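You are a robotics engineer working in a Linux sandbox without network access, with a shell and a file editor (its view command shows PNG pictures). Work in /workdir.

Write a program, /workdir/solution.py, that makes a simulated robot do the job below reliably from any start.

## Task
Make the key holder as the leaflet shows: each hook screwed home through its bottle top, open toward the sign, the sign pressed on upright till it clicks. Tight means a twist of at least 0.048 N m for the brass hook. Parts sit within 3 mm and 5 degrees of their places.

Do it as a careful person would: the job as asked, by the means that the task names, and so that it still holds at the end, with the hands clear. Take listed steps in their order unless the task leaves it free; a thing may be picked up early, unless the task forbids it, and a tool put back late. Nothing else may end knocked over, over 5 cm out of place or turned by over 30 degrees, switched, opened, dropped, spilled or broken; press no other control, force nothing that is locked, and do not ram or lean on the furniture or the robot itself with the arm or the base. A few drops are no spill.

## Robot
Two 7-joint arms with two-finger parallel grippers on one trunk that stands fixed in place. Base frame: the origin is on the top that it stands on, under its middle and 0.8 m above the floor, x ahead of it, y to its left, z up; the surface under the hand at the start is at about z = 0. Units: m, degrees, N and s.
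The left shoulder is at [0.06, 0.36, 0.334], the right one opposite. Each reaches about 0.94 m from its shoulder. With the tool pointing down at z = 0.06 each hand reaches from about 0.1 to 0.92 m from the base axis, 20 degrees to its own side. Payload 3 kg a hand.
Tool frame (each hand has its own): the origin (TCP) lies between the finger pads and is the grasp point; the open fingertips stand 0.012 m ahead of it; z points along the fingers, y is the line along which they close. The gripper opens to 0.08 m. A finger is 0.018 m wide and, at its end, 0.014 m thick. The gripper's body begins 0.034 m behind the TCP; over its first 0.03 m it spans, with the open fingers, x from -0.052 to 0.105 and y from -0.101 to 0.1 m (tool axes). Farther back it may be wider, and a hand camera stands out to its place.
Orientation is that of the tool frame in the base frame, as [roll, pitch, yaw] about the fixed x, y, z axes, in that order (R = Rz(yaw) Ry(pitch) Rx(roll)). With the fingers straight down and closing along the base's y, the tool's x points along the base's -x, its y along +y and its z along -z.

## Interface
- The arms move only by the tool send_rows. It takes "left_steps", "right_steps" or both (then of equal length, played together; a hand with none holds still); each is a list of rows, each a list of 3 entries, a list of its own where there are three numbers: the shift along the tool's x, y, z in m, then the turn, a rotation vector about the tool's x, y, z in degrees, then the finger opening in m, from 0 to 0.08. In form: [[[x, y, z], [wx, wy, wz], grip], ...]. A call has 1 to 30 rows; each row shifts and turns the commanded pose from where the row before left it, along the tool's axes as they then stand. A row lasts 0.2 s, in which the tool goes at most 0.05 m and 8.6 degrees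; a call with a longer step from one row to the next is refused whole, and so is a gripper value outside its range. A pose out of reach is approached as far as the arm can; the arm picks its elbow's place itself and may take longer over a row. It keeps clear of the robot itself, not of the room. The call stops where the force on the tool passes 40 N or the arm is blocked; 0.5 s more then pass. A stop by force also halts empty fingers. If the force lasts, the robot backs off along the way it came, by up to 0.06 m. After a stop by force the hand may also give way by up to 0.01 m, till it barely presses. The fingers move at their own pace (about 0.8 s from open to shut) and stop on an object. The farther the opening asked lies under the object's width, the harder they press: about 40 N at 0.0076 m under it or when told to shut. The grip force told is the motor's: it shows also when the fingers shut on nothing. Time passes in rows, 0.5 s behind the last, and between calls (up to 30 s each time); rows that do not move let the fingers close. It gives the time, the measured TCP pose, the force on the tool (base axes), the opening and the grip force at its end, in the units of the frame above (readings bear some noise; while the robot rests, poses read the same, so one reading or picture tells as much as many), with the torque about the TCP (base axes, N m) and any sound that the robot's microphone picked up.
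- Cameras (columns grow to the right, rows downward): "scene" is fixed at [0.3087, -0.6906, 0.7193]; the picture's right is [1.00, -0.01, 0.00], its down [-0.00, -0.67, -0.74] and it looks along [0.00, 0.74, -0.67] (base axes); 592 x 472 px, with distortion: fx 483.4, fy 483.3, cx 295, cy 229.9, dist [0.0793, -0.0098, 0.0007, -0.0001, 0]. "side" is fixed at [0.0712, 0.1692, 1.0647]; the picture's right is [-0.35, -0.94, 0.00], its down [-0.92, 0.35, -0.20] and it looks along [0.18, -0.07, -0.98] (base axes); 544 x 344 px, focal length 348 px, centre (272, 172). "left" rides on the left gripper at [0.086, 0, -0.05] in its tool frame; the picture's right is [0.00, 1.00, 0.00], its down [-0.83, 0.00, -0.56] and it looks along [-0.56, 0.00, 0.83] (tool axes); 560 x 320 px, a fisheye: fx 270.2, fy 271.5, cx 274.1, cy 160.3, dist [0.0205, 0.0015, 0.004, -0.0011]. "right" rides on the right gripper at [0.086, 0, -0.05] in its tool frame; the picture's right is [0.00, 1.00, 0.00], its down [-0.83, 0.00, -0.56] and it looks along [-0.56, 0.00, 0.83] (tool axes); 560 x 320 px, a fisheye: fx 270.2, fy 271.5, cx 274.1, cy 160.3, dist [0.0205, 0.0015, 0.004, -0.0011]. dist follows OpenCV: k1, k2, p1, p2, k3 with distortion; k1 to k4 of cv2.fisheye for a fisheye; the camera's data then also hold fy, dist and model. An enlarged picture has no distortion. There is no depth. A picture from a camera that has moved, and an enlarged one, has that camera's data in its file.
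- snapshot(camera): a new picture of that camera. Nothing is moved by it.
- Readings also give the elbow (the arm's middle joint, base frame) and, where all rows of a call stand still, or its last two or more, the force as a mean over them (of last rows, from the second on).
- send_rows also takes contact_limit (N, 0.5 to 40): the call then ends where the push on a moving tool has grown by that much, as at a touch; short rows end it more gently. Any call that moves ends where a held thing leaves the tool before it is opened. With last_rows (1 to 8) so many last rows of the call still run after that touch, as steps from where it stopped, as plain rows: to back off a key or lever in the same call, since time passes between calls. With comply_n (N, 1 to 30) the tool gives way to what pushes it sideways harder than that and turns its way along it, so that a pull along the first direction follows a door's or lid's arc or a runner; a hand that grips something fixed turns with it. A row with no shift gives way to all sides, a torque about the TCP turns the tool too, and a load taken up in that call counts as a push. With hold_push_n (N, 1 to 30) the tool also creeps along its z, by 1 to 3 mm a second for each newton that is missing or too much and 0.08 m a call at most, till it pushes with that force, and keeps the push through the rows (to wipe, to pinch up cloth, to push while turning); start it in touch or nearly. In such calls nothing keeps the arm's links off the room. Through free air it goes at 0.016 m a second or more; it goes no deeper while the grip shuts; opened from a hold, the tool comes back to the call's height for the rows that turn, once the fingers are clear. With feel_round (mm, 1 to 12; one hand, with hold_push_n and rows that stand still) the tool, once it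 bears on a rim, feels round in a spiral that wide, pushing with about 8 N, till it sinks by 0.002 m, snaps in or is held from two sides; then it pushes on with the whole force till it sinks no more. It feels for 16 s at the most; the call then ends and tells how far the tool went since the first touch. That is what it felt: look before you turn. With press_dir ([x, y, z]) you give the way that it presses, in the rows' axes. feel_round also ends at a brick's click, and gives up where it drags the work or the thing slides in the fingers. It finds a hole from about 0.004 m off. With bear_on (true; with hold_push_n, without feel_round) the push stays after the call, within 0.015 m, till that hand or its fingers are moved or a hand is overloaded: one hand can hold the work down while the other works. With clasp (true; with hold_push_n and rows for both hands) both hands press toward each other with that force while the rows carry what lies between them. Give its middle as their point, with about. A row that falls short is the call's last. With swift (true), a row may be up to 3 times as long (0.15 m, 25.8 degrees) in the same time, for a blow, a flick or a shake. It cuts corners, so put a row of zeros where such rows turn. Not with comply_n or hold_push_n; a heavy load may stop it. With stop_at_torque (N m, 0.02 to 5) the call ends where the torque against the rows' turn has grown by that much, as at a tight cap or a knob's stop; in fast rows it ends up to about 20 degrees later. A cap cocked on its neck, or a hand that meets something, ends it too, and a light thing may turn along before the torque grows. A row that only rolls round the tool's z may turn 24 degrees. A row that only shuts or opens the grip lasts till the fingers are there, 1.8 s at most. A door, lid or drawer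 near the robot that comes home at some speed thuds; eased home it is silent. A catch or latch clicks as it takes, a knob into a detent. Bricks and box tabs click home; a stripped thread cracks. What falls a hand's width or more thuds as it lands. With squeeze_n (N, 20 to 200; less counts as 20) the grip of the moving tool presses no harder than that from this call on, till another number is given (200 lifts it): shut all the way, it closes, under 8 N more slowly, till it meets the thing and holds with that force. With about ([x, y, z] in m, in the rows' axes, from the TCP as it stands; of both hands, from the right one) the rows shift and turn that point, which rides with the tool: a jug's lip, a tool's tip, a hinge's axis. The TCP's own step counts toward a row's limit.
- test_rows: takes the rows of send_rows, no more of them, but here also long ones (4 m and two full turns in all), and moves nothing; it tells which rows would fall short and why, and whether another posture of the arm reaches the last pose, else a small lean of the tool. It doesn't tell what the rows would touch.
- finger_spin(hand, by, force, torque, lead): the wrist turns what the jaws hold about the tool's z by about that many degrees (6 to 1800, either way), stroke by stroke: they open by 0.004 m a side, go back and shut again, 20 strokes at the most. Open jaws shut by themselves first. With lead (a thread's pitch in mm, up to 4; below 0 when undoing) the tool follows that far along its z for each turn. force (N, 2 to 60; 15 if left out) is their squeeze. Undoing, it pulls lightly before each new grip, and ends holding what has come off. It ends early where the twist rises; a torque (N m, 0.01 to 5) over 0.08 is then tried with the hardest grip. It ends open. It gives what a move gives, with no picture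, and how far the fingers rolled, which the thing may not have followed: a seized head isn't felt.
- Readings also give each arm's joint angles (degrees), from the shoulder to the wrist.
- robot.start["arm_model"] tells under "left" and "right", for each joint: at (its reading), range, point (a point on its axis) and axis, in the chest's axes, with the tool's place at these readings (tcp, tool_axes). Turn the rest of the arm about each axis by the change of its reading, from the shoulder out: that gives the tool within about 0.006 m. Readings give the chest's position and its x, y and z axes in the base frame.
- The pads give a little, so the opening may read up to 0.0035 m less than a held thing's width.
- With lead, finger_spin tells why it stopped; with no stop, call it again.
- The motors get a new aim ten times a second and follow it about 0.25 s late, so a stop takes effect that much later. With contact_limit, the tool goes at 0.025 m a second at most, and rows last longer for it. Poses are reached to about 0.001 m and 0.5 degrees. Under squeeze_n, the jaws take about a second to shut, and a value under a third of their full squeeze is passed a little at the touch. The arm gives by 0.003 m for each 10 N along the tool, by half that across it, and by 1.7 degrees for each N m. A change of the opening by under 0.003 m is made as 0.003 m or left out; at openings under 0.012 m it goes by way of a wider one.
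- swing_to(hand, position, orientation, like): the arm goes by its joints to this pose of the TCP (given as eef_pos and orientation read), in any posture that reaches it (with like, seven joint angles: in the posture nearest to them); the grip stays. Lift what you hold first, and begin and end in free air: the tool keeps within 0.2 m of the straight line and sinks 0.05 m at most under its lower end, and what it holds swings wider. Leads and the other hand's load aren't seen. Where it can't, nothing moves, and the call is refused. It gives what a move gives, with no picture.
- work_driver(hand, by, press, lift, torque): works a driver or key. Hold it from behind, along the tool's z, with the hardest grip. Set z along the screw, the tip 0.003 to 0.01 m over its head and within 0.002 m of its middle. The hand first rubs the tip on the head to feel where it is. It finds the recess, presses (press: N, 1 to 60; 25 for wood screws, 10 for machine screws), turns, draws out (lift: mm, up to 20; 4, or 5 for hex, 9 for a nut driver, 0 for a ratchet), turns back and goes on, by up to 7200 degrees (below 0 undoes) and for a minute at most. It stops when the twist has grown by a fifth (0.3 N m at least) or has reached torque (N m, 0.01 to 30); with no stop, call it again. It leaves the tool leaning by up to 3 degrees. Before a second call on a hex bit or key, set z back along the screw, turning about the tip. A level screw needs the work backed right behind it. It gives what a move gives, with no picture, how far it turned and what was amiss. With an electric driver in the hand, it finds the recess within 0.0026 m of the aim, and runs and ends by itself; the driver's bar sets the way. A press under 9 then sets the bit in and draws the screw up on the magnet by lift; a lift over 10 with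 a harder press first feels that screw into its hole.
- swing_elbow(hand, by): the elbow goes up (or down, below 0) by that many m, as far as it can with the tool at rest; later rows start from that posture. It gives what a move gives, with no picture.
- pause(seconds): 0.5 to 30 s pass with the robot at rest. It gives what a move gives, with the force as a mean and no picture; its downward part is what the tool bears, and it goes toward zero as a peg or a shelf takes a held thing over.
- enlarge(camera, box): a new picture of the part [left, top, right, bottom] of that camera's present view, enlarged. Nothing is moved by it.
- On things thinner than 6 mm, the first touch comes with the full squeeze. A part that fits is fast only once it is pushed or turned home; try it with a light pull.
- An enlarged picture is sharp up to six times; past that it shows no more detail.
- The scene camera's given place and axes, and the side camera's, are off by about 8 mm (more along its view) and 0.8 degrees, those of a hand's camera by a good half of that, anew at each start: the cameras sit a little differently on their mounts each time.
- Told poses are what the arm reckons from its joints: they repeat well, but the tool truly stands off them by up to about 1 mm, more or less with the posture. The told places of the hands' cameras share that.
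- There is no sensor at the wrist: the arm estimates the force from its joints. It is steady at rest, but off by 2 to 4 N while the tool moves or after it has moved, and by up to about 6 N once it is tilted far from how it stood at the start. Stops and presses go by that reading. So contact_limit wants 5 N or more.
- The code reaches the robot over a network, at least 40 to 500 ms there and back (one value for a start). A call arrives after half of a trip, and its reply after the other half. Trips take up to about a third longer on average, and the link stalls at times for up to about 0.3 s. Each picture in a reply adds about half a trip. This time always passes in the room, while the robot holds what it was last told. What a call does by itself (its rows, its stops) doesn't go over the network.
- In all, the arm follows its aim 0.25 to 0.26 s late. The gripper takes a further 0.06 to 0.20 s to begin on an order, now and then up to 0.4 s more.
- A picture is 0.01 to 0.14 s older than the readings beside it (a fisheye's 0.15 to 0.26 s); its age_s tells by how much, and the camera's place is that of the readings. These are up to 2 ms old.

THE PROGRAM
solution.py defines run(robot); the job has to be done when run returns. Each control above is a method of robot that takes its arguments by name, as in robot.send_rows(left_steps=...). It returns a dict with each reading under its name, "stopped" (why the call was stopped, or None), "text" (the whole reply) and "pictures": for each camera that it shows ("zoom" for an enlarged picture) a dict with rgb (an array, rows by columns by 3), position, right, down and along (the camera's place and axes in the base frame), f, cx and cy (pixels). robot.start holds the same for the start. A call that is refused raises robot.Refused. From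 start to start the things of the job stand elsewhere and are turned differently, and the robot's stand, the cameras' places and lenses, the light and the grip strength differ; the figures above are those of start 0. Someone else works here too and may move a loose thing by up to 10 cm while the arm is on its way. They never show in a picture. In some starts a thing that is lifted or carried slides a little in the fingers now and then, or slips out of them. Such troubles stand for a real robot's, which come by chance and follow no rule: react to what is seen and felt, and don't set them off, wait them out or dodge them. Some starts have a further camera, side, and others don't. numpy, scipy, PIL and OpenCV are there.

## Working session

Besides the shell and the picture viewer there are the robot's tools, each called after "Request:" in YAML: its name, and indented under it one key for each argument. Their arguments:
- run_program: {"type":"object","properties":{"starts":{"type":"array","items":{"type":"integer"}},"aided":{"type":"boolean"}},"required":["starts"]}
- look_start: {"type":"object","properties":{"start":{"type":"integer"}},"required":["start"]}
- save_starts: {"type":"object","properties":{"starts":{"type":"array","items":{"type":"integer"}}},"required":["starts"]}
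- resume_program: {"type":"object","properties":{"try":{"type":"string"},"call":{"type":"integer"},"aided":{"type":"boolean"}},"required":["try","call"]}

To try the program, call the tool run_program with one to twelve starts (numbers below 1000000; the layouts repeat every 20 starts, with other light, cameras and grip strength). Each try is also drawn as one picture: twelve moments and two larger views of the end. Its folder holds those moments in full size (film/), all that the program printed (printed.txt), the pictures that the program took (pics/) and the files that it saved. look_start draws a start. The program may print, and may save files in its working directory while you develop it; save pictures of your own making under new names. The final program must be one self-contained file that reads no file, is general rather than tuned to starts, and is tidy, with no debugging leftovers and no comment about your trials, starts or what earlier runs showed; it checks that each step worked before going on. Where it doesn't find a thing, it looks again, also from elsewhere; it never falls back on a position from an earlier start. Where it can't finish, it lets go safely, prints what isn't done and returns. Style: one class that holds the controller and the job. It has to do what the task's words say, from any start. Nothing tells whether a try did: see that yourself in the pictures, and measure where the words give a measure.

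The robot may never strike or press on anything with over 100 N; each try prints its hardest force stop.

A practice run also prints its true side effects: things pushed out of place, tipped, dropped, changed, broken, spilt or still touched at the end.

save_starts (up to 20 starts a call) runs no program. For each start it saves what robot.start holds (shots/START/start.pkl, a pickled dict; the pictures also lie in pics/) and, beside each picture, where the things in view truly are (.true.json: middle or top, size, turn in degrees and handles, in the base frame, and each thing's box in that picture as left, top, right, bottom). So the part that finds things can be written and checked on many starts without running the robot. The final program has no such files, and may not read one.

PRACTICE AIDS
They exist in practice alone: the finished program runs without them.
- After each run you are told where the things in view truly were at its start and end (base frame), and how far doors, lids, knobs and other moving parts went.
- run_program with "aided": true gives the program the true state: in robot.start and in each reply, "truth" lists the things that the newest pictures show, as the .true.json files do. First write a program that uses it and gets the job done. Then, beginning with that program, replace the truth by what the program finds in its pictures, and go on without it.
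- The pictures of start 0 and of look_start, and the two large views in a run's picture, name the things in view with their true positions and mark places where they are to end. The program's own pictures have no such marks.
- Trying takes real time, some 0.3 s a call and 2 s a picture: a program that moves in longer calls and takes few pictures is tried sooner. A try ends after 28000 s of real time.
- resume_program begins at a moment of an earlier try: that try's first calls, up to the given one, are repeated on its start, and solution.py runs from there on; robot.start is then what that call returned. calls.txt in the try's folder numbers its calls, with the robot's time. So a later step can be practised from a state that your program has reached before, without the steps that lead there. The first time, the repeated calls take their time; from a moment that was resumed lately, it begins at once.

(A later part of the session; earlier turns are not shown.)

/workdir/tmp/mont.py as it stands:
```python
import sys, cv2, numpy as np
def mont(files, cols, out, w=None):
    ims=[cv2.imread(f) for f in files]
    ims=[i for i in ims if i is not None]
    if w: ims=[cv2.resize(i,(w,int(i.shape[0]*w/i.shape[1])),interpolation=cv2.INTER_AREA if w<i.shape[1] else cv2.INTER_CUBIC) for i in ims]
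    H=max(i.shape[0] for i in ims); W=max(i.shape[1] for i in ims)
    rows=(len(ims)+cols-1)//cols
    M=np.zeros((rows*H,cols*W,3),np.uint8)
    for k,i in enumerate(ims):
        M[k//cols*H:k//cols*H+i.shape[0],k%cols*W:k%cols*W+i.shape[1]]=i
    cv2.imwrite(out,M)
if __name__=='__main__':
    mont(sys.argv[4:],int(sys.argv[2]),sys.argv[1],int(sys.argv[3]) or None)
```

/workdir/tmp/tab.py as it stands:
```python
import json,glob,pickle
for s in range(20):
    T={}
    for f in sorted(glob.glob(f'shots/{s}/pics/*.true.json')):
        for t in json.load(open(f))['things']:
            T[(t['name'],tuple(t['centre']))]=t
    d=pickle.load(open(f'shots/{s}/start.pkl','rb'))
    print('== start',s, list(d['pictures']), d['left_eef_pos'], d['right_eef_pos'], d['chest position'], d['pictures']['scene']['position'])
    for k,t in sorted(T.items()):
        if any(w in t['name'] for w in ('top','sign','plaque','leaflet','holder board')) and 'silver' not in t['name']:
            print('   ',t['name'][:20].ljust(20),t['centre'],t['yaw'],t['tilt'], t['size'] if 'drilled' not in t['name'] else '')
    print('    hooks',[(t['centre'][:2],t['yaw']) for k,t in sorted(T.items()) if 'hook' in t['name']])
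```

View /workdir/tmp/b.png

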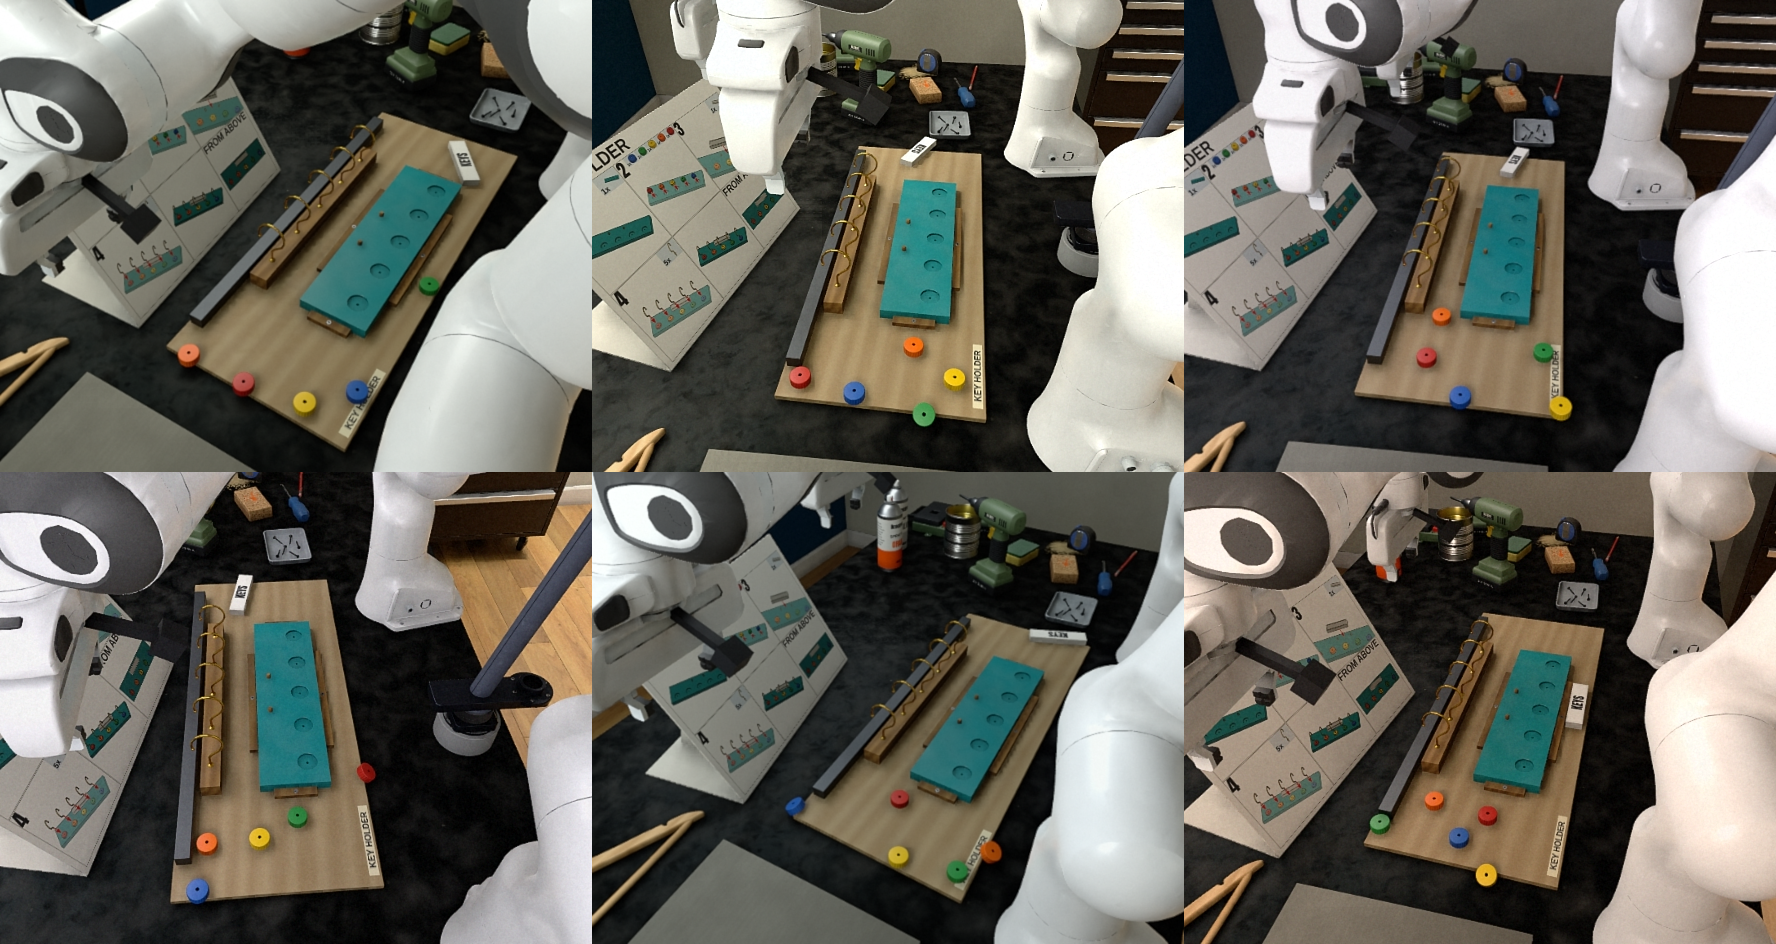

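```bash
cd /workdir; python3 tmp/tab.py | sed -n '120,400p' | grep -v hooks | cut -c1-110
```

```text
    drilled yellow top   [0.284, 0.319, 0.011] -94.0 25 
    key holder board     [0.33, -0.04, 0.017] -90.0 0 [0.7, 0.29, 0.033]
    key holder leaflet   [0.651, 0.139, 0.133] -98.0 0 [0.42, 0.193, 0.265]
    teal plaque          [0.295, -0.04, 0.022] -90.0 0 [0.38, 0.11, 0.026]
    white sign           [0.209, -0.084, 0.016] -89.0 0 [0.12, 0.03, 0.014]
== start 12 ['scene', 'right', 'left', 'side'] [0.562, 0.3679, 0.2601] [0.65, -0.136, 0.3027] [-0.0001, 0.0001
    drilled blue top     [0.241, 0.33, 0.015] 132.0 0 
    drilled green top    [0.398, 0.243, 0.015] 60.0 0 
    drilled orange top   [0.18, 0.317, 0.013] 6.0 33 
    drilled red top      [0.178, 0.154, 0.012] 173.0 29 
    drilled yellow top   [0.424, 0.321, 0.015] 55.0 0 
    key holder leaflet   [0.614, 0.116, 0.133] -90.0 0 [0.42, 0.193, 0.265]
    white sign           [0.3, -0.349, 0.013] -179.0 23 [0.12, 0.03, 0.014]
== start 13 ['scene', 'right', 'left', 'side'] [0.4696, 0.3525, 0.3365] [0.5309, -0.0789, 0.3536] [0.0, -0.000
    drilled blue top     [0.255, 0.318, 0.015] 41.0 0 
    drilled green top    [0.413, 0.221, 0.015] 169.0 0 
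    drilled orange top   [0.178, 0.084, 0.012] -140.0 29 
    drilled red top      [0.357, 0.252, 0.015] 108.0 0 
    drilled yellow top   [0.403, 0.364, 0.014] -172.0 41 
    key holder board     [0.33, 0.01, 0.017] -90.0 0 [0.7, 0.29, 0.033]
    key holder leaflet   [0.671, 0.141, 0.133] -84.0 0 [0.42, 0.193, 0.265]
    teal plaque          [0.295, 0.01, 0.022] -90.0 0 [0.38, 0.11, 0.026]
    white sign           [0.383, -0.29, 0.016] -90.0 0 [0.12, 0.03, 0.014]
== start 14 ['scene', 'right', 'left', 'side'] [0.5229, 0.4223, 0.3097] [0.6338, -0.1526, 0.3399] [-0.0, -0.00
    drilled blue top     [0.384, 0.367, 0.012] 80.0 29 
    drilled green top    [0.191, 0.034, 0.015] 48.0 0 
    drilled orange top   [0.366, 0.261, 0.015] 14.0 0 
    drilled red top      [0.314, 0.247, 0.015] 92.0 0 
    drilled yellow top   [0.219, 0.26, 0.015] -45.0 0 
    key holder leaflet   [0.694, 0.173, 0.133] -73.0 0 [0.42, 0.193, 0.265]
    white sign           [0.398, -0.322, 0.016] 69.0 0 [0.12, 0.03, 0.014]
== start 15 ['scene', 'right', 'left', 'side'] [0.5381, 0.4022, 0.2803] [0.5882, -0.1144, 0.2926] [0.0001, 0.0
    drilled blue top     [0.18, 0.202, 0.013] 73.0 33 
    drilled green top    [0.196, 0.304, 0.015] -136.0 0 
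    drilled orange top   [0.414, 0.365, 0.013] -7.0 33 
    drilled red top      [0.428, 0.294, 0.015] 165.0 0 
    drilled yellow top   [0.379, 0.27, 0.015] -105.0 0 
    key holder board     [0.33, 0.01, 0.017] -90.0 0 [0.7, 0.29, 0.033]
    key holder leaflet   [0.709, 0.097, 0.133] -95.0 0 [0.42, 0.193, 0.265]
    white sign           [0.278, -0.307, 0.016] 65.0 0 [0.12, 0.03, 0.014]
== start 16 ['scene', 'right', 'left', 'side'] [0.5562, 0.3719, 0.3571] [0.595, -0.0846, 0.3051] [-0.0001, -0.
    drilled blue top     [0.261, 0.316, 0.015] 46.0 0 
    drilled green top    [0.196, 0.365, 0.013] -147.0 34 
    drilled orange top   [0.187, 0.043, 0.015] 81.0 0 
    drilled red top      [0.434, 0.368, 0.012] -177.0 27 
    drilled yellow top   [0.202, 0.1, 0.015] 160.0 0 
    key holder board     [0.33, 0.01, 0.017] -90.0 0 [0.7, 0.29, 0.033]
    key holder leaflet   [0.688, 0.096, 0.133] -75.0 0 [0.42, 0.193, 0.265]
    teal plaque          [0.295, 0.01, 0.022] -90.0 0 [0.38, 0.11, 0.026]
    white sign           [0.323, -0.292, 0.016] -151.0 0 [0.12, 0.03, 0.014]
== start 17 ['scene', 'right', 'left', 'side'] [0.5261, 0.1895, 0.3191] [0.4896, -0.2861, 0.3286] [-0.0002, -0
    drilled blue top     [0.188, 0.21, 0.015] 165.0 0 
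    drilled green top    [0.18, 0.041, 0.013] -106.0 33 
    drilled orange top   [0.266, 0.174, 0.015] 178.0 0 
    drilled red top      [0.331, 0.234, 0.015] -12.0 0 
    drilled yellow top   [0.201, -0.02, 0.015] -109.0 0 
    key holder leaflet   [0.71, -0.001, 0.133] -96.0 0 [0.42, 0.193, 0.265]
    white sign           [0.41, -0.348, 0.016] -112.0 0 [0.12, 0.03, 0.014]
== start 18 ['scene', 'right', 'left', 'side'] [0.5084, 0.4391, 0.3178] [0.5145, -0.05, 0.2556] [-0.0002, 0.00
    drilled blue top     [0.18, 0.194, 0.013] 151.0 33 
    drilled green top    [0.332, 0.356, 0.015] 98.0 0 
    drilled orange top   [0.193, 0.386, 0.015] -62.0 0 
    drilled red top      [0.445, 0.391, 0.015] -171.0 0 
    drilled yellow top   [0.413, 0.315, 0.015] -90.0 0 
    key holder board     [0.33, 0.06, 0.017] -90.0 0 [0.7, 0.29, 0.033]
    key holder leaflet   [0.71, 0.142, 0.133] -71.0 0 [0.42, 0.193, 0.265]
    teal plaque          [0.295, 0.06, 0.022] -90.0 0 [0.38, 0.11, 0.026]
    white sign           [0.323, -0.186, 0.016] 165.0 0 [0.12, 0.03, 0.014]
== start 19 ['scene', 'right', 'left', 'side'] [0.4413, 0.4657, 0.3191] [0.558, 0.0444, 0.3256] [-0.0001, -0.0
    drilled blue top     [0.357, 0.418, 0.012] 87.0 26 
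    drilled green top    [0.26, 0.415, 0.013] 8.0 36 
    drilled orange top   [0.199, 0.183, 0.015] 46.0 0 
    drilled red top      [0.41, 0.415, 0.013] -41.0 34 
    drilled yellow top   [0.201, 0.298, 0.015] -39.0 0 
    key holder board     [0.33, 0.06, 0.017] -90.0 0 [0.7, 0.29, 0.033]
    key holder leaflet   [0.694, 0.189, 0.133] -88.0 0 [0.42, 0.193, 0.265]
    teal plaque          [0.295, 0.06, 0.022] -90.0 0 [0.38, 0.11, 0.026]
    white sign           [0.253, -0.192, 0.016] 149.0 0 [0.12, 0.03, 0.014]
```

View /workdir/tmp/c.png

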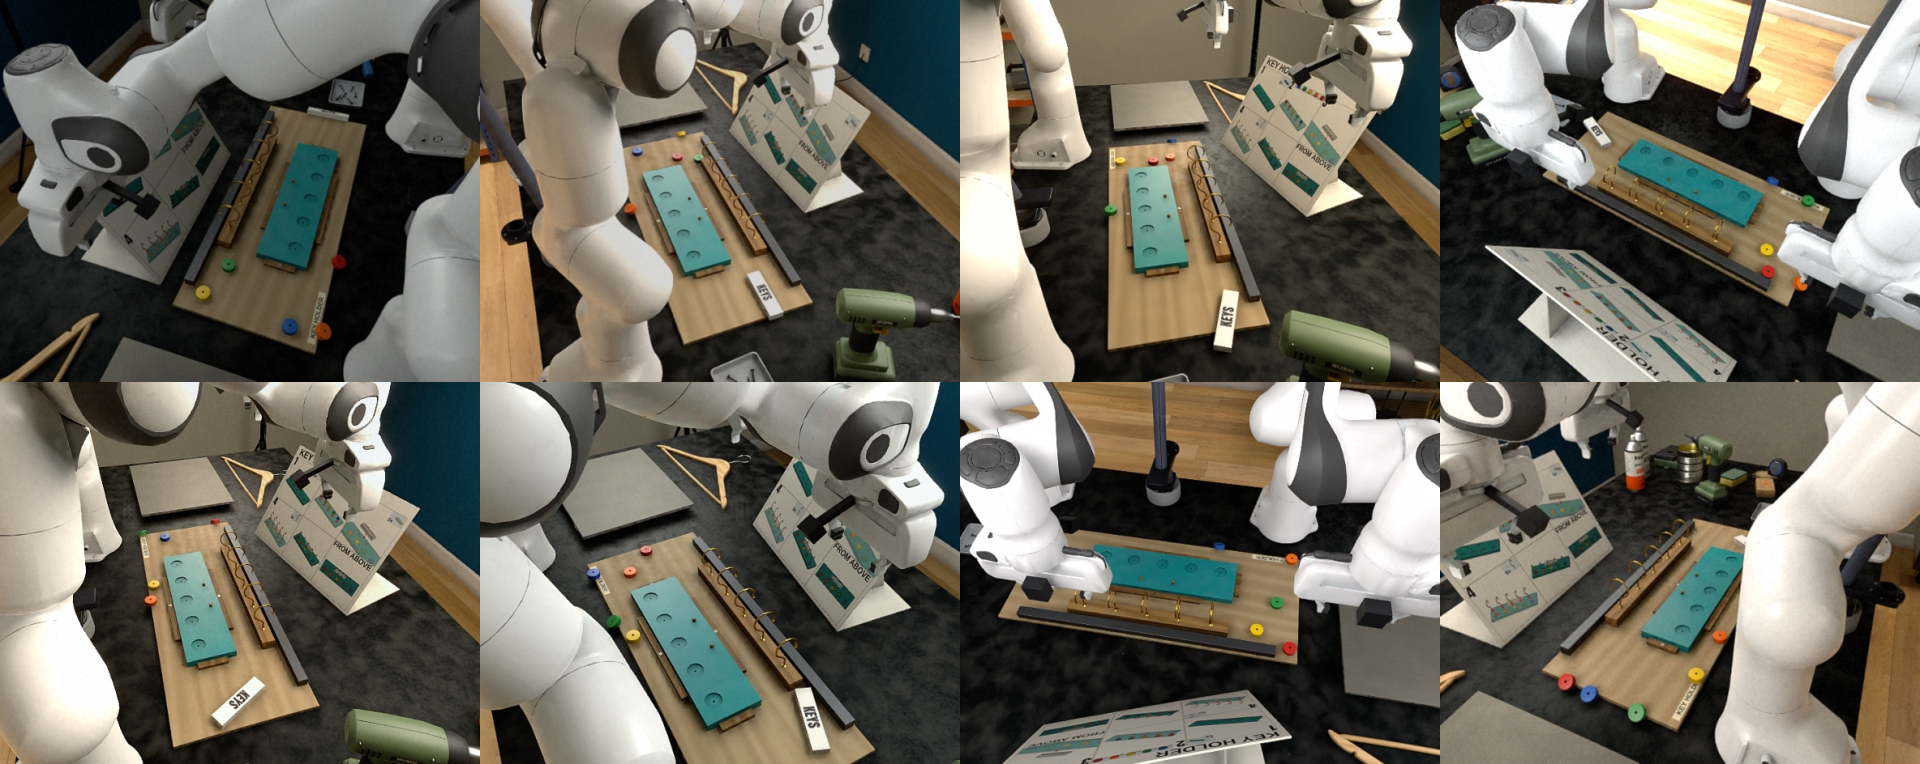

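```bash
cd /workdir; mkdir -p dev; cat > dev/base.py <<'E'
import numpy as np, cv2, pickle, time
from scipy.spatial.transform import Rotation as Rot

def down(yaw):
    """tool z down, tool x pointing along base heading yaw (deg)"""
    return Rot.from_euler('xyz',[180,0,yaw],degrees=True).as_matrix()
def rv(v): return Rot.from_rotvec(np.array(v,float),degrees=True).as_matrix()

class Base:
    def __init__(s, robot):
        s.r=robot; s.last=robot.start; s.grip={h:robot.start[h+'_width'] for h in ('left','right')}; s.n=0
    def pose(s,h):
        return np.array(s.last[h+'_eef_pos']), Rot.from_euler('xyz',s.last[h+'_orientation'],degrees=True).as_matrix()
    def take(s,o):
        s.last={**s.last,**o}; return o
    def rows(s,h,p,R,g=None,step=0.04,turn=8.0,frm=None):
        p0,R0=frm or s.pose(h)
        g=s.grip[h] if g is None else g
        w=Rot.from_matrix(R0.T@R).as_rotvec()
        n=max(1,int(np.ceil(max(np.linalg.norm(p-p0)/step,np.degrees(np.linalg.norm(w))/turn))))
        out=[];Rc=R0
        for i in range(n):
            out.append([(Rc.T@(p-p0)/n).tolist(),np.degrees(w/n).tolist(),float(g)])
            Rc=Rc@Rot.from_rotvec(w/n).as_matrix()
        return out
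    def move(s,h,p,R=None,g=None,step=0.04,turn=8.0,**kw):
        p=np.array(p,float)
        if R is None: R=s.pose(h)[1]
        rows=s.rows(h,p,R,g,step,turn)
        if g is not None: s.grip[h]=g
        while rows:
            o=s.take(s.r.send_rows(**{h+'_steps':rows[:30]},**kw)); rows=rows[30:]
            if o['stopped']: print('STOP',o['stopped']); break
        q,Q=s.pose(h)
        print(h,'t',o['clock'],'at',q,'err mm',np.round((q-p)*1e3,1),'deg',np.round(np.degrees(Rot.from_matrix(R.T@Q).as_rotvec()),1),'F',o[h+'_wrist_force'],'w',o[h+'_width'])
        return o
    def save(s,name,pic):
        pickle.dump({'pic':pic,'last':{k:v for k,v in s.last.items() if k!='pictures'}},open(name+'.pkl','wb'))
        cv2.imwrite(name+'.png',pic['rgb'][:,:,::-1])
    def snap(s,cam,name):
        o=s.r.snapshot(camera=cam); pic=o['pictures'][cam]; s.save(name,pic); return pic
    def zoom(s,cam,box,name):
        o=s.r.enlarge(camera=cam,box=[int(b) for b in box]); pic=o['pictures']['zoom']; s.save(name,pic); return pic
E
cat > dev/ex1.py <<'E'
def run(robot):
    b=Base(robot)
    T={t['name']:t for t in robot.start['truth']} if isinstance(robot.start['truth'],list) else None
    print(type(robot.start['truth']), str(robot.start['truth'])[:600])
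    print([m for m in dir(robot) if not m.startswith('_')])
    o=b.move('right',[0.42,-0.3,0.3],down(180))
    print(o['text']); print(o.keys(), o['pictures'].keys())
    R=down(180)@rv([0,-26,0])
    b.move('left',[0.40,0.43,0.32],down(180))
    b.move('left',[0.44,0.19,0.32],R)
    b.snap('left','leaf')
    o=robot.enlarge(camera='left',box=[100,20,450,220]); print(o['text']); print({k:(v if k!='rgb' else v.shape) for k,v in o['pictures']['zoom'].items()})
    b.save('leafz',o['pictures']['zoom'])
    for i,(x,y) in enumerate([(100,20),(215,20),(330,20),(100,120),(215,120),(330,120)]):
        b.zoom('left',[x,y,x+130,y+110],f'leafz{i}')
E
cat dev/base.py dev/ex1.py > solution.py
```

```text
(no output)
```

Request:
run_program:
  starts: [0]
  aided: true

```text
start 0: the program ran to its end; ended at 9 s after 11 calls; force stops 0; side effects: none; picture: runs/002_start0/film.png
truly, at the start (base frame, m): drilled red top middle [0.417, 0.331, 0.015], turned 70.0 degrees; drilled orange top middle [0.335, 0.367, 0.012], turned -54.0 degrees; drilled yellow top middle [0.199, 0.3, 0.015], turned -75.0 degrees; drilled green top middle [0.202, 0.217, 0.015], turned 52.0 degrees; drilled blue top middle [0.329, 0.286, 0.015], turned 120.0 degrees; brass hook middle [0.425, 0.16, 0.061], turned -90.0 degrees; brass hook middle [0.425, 0.085, 0.061], turned -90.0 degrees; brass hook middle [0.425, 0.01, 0.061], turned -90.0 degrees; brass hook middle [0.425, -0.065, 0.061], turned -90.0 degrees; brass hook middle [0.425, -0.14, 0.061], turned -90.0 degrees; white sign middle [0.27, -0.3, 0.016], turned -152.0 degrees; key holder leaflet middle [0.661, 0.158, 0.133], turned -78.0 degrees; wooden hanger middle [0.668, 0.649, 0.006], turned -88.0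 degrees; silver top board middle [0.36, 0.645, 0.024], turned -89.0 degrees; key holder board middle [0.33, 0.01, 0.017], turned -90.0 degrees; teal plaque middle [0.295, 0.01, 0.022], turned -90.0 degrees
truly, at the end (base frame, m): drilled red top middle [0.417, 0.331, 0.015], turned 70.0 degrees; drilled orange top middle [0.335, 0.367, 0.012], turned -54.0 degrees; drilled yellow top middle [0.199, 0.3, 0.015], turned -75.0 degrees; drilled green top middle [0.202, 0.217, 0.015], turned 52.0 degrees; drilled blue top middle [0.329, 0.286, 0.015], turned 120.0 degrees; brass hook middle [0.425, 0.16, 0.061], turned -90.0 degrees; brass hook middle [0.425, 0.085, 0.061], turned -90.0 degrees; brass hook middle [0.425, 0.01, 0.061], turned -90.0 degrees; brass hook middle [0.425, -0.065, 0.061], turned -90.0 degrees; brass hook middle [0.425, -0.14, 0.061], turned -90.0 degrees; white sign middle [0.27, -0.3, 0.016], turned -152.0 degrees; cordless screwdriver middle [0.488, -0.507, 0.13], turned -28.0 degrees; bit holder middle [0.57, -0.551, 0.189], turned to 0.0 degrees (shut 0.0, open 360.0); key holder leaflet middle [0.661, 0.158, 0.133], turned -78.0 degrees; battery pack middle [0.487, -0.507, 0.03], turned -28.0 degrees; black screw middle [0.285, -0.455, 0.007], turned -24.0 degrees
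truly, parts that move: orange spray button slides from 0 (shut) to 3 (open) mm: -0 at the start, -0 to -0 on the way, -0 at the end; bit holder turns from 0 (shut) to 360 (open) degrees: 0 at the start, 0 to 0 on the way, 0 at the end
<class 'list'> [{'name': 'drilled red top', 'centre': [0.417, 0.331, 0.015], 'size': [0.03, 0.03, 0.012], 'yaw': 70.0, 'tilt': 0, 'foot_top_z': [0.009, 0.021]}, {'name': 'drilled orange top', 'centre': [0.335, 0.367, 0.012], 'size': [0.03, 0.03, 0.012], 'yaw': -54.0, 'tilt': 29, 'foot_top_z': [-0.003, 0.027]}, {'name': 'drilled yellow top', 'centre': [0.199, 0.3, 0.015], 'size': [0.03, 0.03, 0.012], 'yaw': -75.0, 'tilt': 0, 'foot_top_z': [0.009, 0.021]}, {'name': 'drilled green top', 'centre': [0.202, 0.217, 0.015], 'size': [0.03, 0.03, 0.012], 'yaw': 52.0, 'tilt': 0, 'foot_top_z': [0.009, 0.021]}, {'name': 
['Refused', 'start']
right t 3.0 at [ 0.4204 -0.2997  0.2995] err mm [ 0.4  0.3 -0.5] deg [ 0.  0. -0.] F [-0.6, -1.1, -1.0] w 0.08
clock: 3.0
left_eef_pos: [0.5259, 0.4304, 0.2621]
left_orientation: [179.9, 0.1, 180.0]
left_wrist_force: [-0.8, 0.6, 2.2]
left_torque: [0.03, -0.1, 0.01]
left_width: 0.08
left_grip_force: 0.0
left_joint angles: [-9.9, -7.8, 1.3, 138.8, 0.2, 48.9, -8.8]
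left_elbow: [0.098, 0.365, 0.6582]
right_eef_pos: [0.4204, -0.2997, 0.2995]
right_orientation: [180.0, 0.0, -180.0]
right_wrist_force: [-0.6, -1.1, -1.0]
right_torque: [0.25, 0.24, 0.0]
right_width: 0.08
right_grip_force: 0.0
right_joint angles: [20.8, -30.9, -11.0, 153.6, -6.7, 57.0, 15.0]
right_elbow: [-0.0211, -0.408, 0.6469]
right joints allow a turn about the tool's z of: [160.0, -270.0]
chest position: [-0.0001, -0.0, 0.334]
chest axes: [[1.0, 0.0, 0.0], [0.0, 1.0, 0.0], [0.0, 0.0, 1.0]]
dict_keys(['stopped', 'text', 'clock', 'left_eef_pos', 'left_orientation', 'left_wrist_force', 'left_torque', 'left_width', 'left_grip_force', 'left_joint angles', 'left_elbow', 'right_eef_pos', 'right_orientation', 'right_wrist_force', 'right_torque', 'right_width', 'right_grip_force', 'right_joint angles', 'right_elbow', "right joints allow a turn about the tool's z of", 'chest position', 'chest axes', 'truth', 'pictures']) dict_keys([])
left t 5.2 at [0.4007 0.4301 0.3204] err mm [0.7 0.1 0.4] deg [-0.1 -0.1  0.1] F [-2.0, 2.0, 2.1] w 0.08
left t 7.2 at [0.4392 0.1898 0.3201] err mm [-0.8 -0.2  0.1] deg [-0.1  0.2 -0.4] F [-0.5, 1.6, -0.4] w 0.08
1.25 times; it has an f, cx and cy of its own
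{'position': array([0.3399, 0.189 , 0.3277]), 'right': array([-0.0043,  1.    , -0.0022]), 'down': array([0.4992, 0.004 , 0.8665]), 'along': array([ 0.8665,  0.0027, -0.4993]), 'f': 336.9, 'cx': 277.9, 'cy': 348.2, 'age_s': 0.176, 'rgb': (560, 560, 3)}
```

```bash
cd /workdir; ls -R runs/002_start0 | head -50; cat runs/002_start0/calls.txt | cut -c1-200; D=runs/002_start0; python3 tmp/mont.py tmp/a.png 4 0 $D/leaf.png $D/leafz.png $D/leafz[0-5].png; python3 -c "
import cv2
i=cv2.imread('tmp/a.png'); cv2.imwrite('tmp/a.png',i[::-1,::-1])"
```

```text
runs/002_start0:
calls.txt
film
film.png
leaf.pkl
leaf.png
leafz.pkl
leafz.png
leafz0.pkl
leafz0.png
leafz1.pkl
leafz1.png
leafz2.pkl
leafz2.png
leafz3.pkl
leafz3.png
leafz4.pkl
leafz4.png
leafz5.pkl
leafz5.png
pics
printed.txt
solution.py

runs/002_start0/film:
00_0s.png
01_0s.png
02_0s.png
03_5s.png
04_5s.png
05_5s.png
06_5s.png
07_5s.png
08_5s.png
09_9s.png
10_9s.png
11_9s.png

runs/002_start0/pics:
000_left.json
000_left.png
000_right.json
000_right.png
000_scene.json
000_scene.png
000_side.json
000_side.png
005_left.json
005_left.png
006_zoom.json
1 3.0 s send_rows
2 5.2 s send_rows
3 7.2 s send_rows
4 7.3 s snapshot
5 7.5 s enlarge
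6 7.8 s enlarge
7 8.0 s enlarge
8 8.3 s enlarge
9 8.5 s enlarge
10 8.7 s enlarge
11 8.9 s enlarge
```

View /workdir/tmp/a.png

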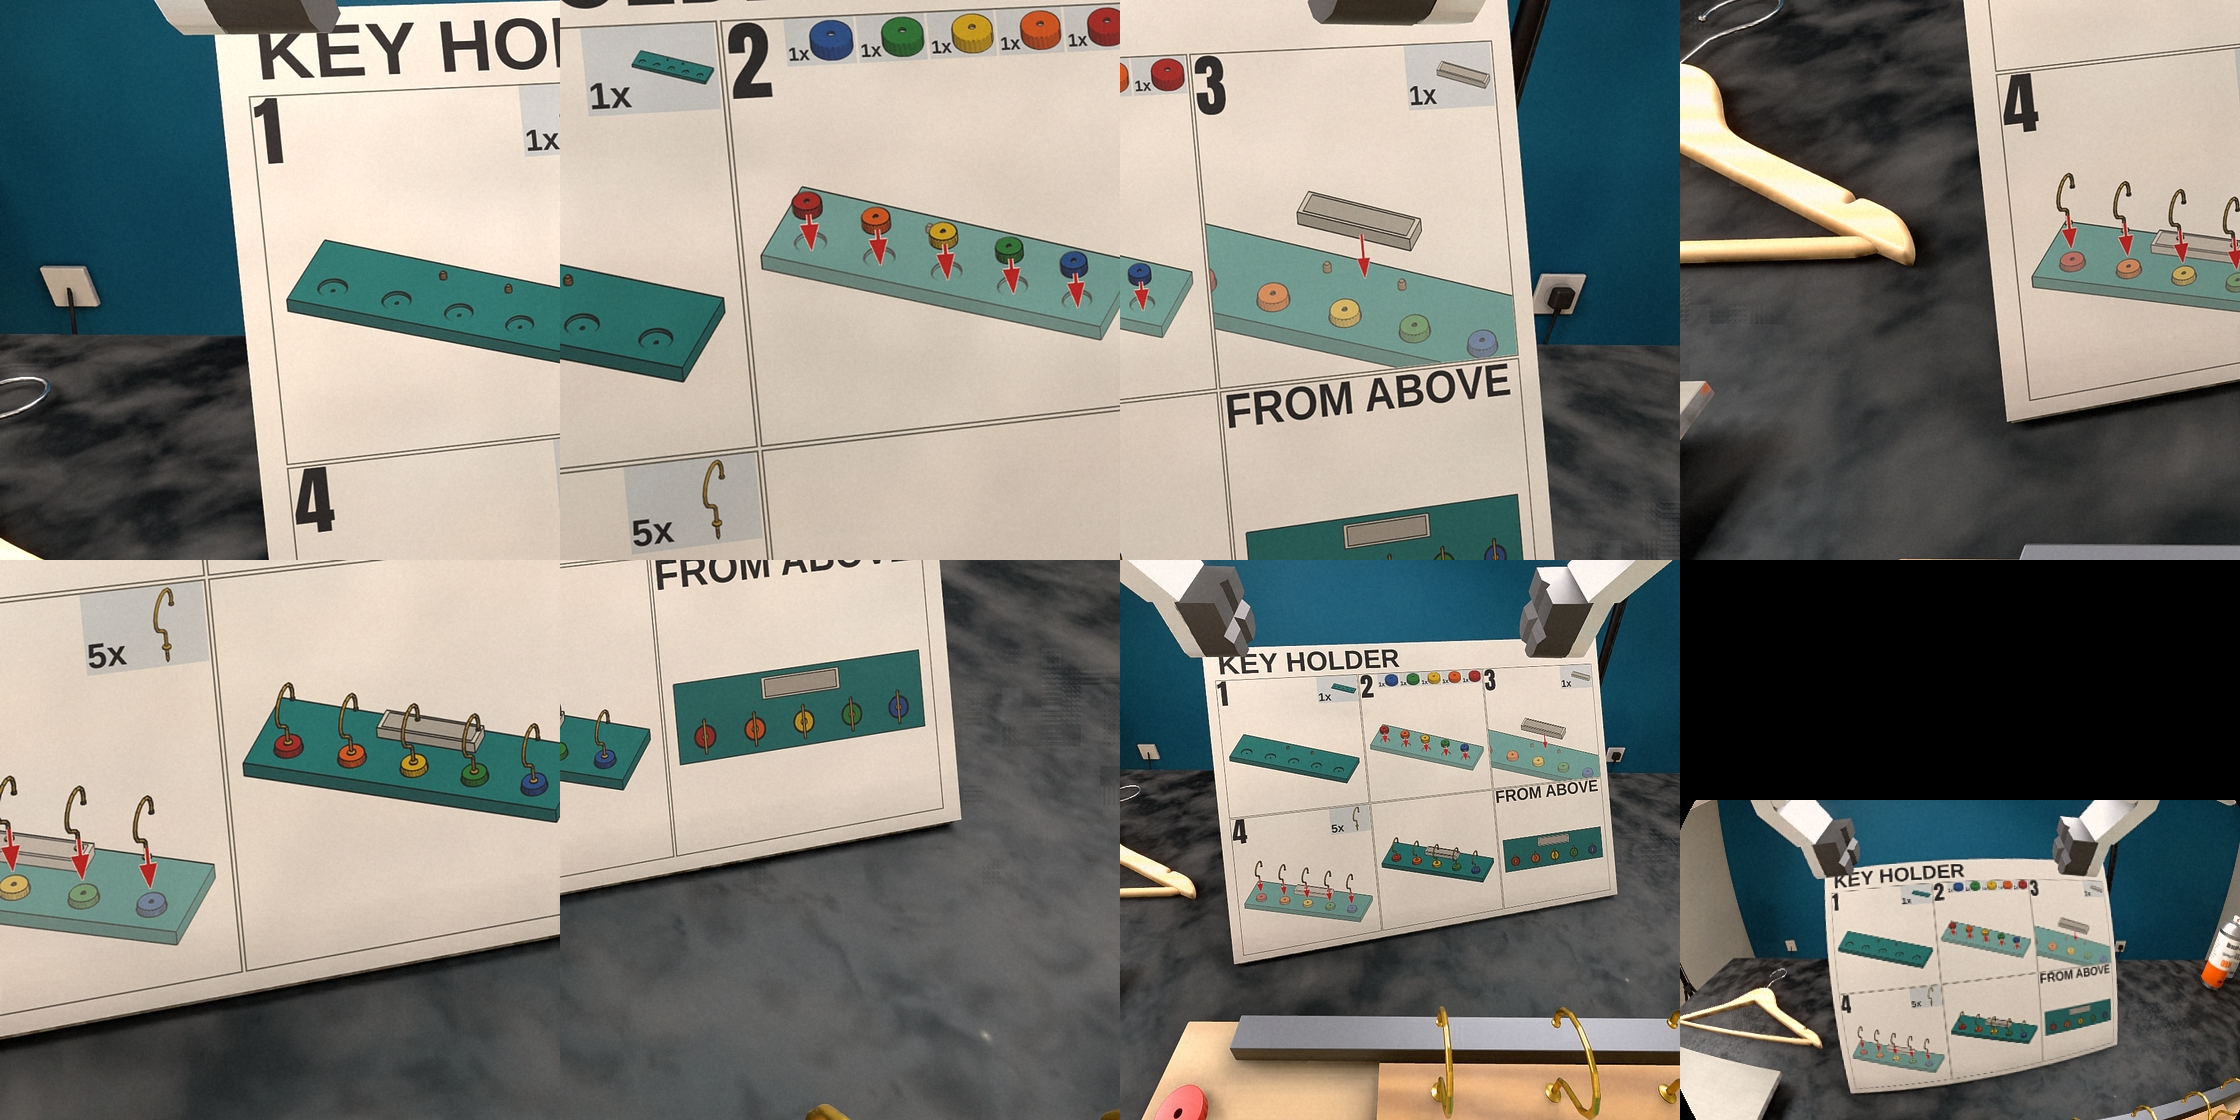

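```bash
cd /workdir; cat > dev/ex2.py <<'E'
def run(robot):
    b=Base(robot)
    T={t['name']:t for t in robot.start['truth']}
    ly=T['key holder leaflet']['centre'][1]
    p=b.pose('right')[0]
    b.move('right',[0.42,-0.36,0.33],down(180))
    R=down(180)@rv([0,-26,0])
    p=b.pose('left')[0]
    b.move('left',[0.42,p[1],0.33],down(180))
    b.move('left',[0.42,ly,0.32],R)
    b.zoom('left',[140,20,410,220],'leaf')
E
cat dev/base.py dev/ex2.py > solution.py
```

```text
(no output)
```

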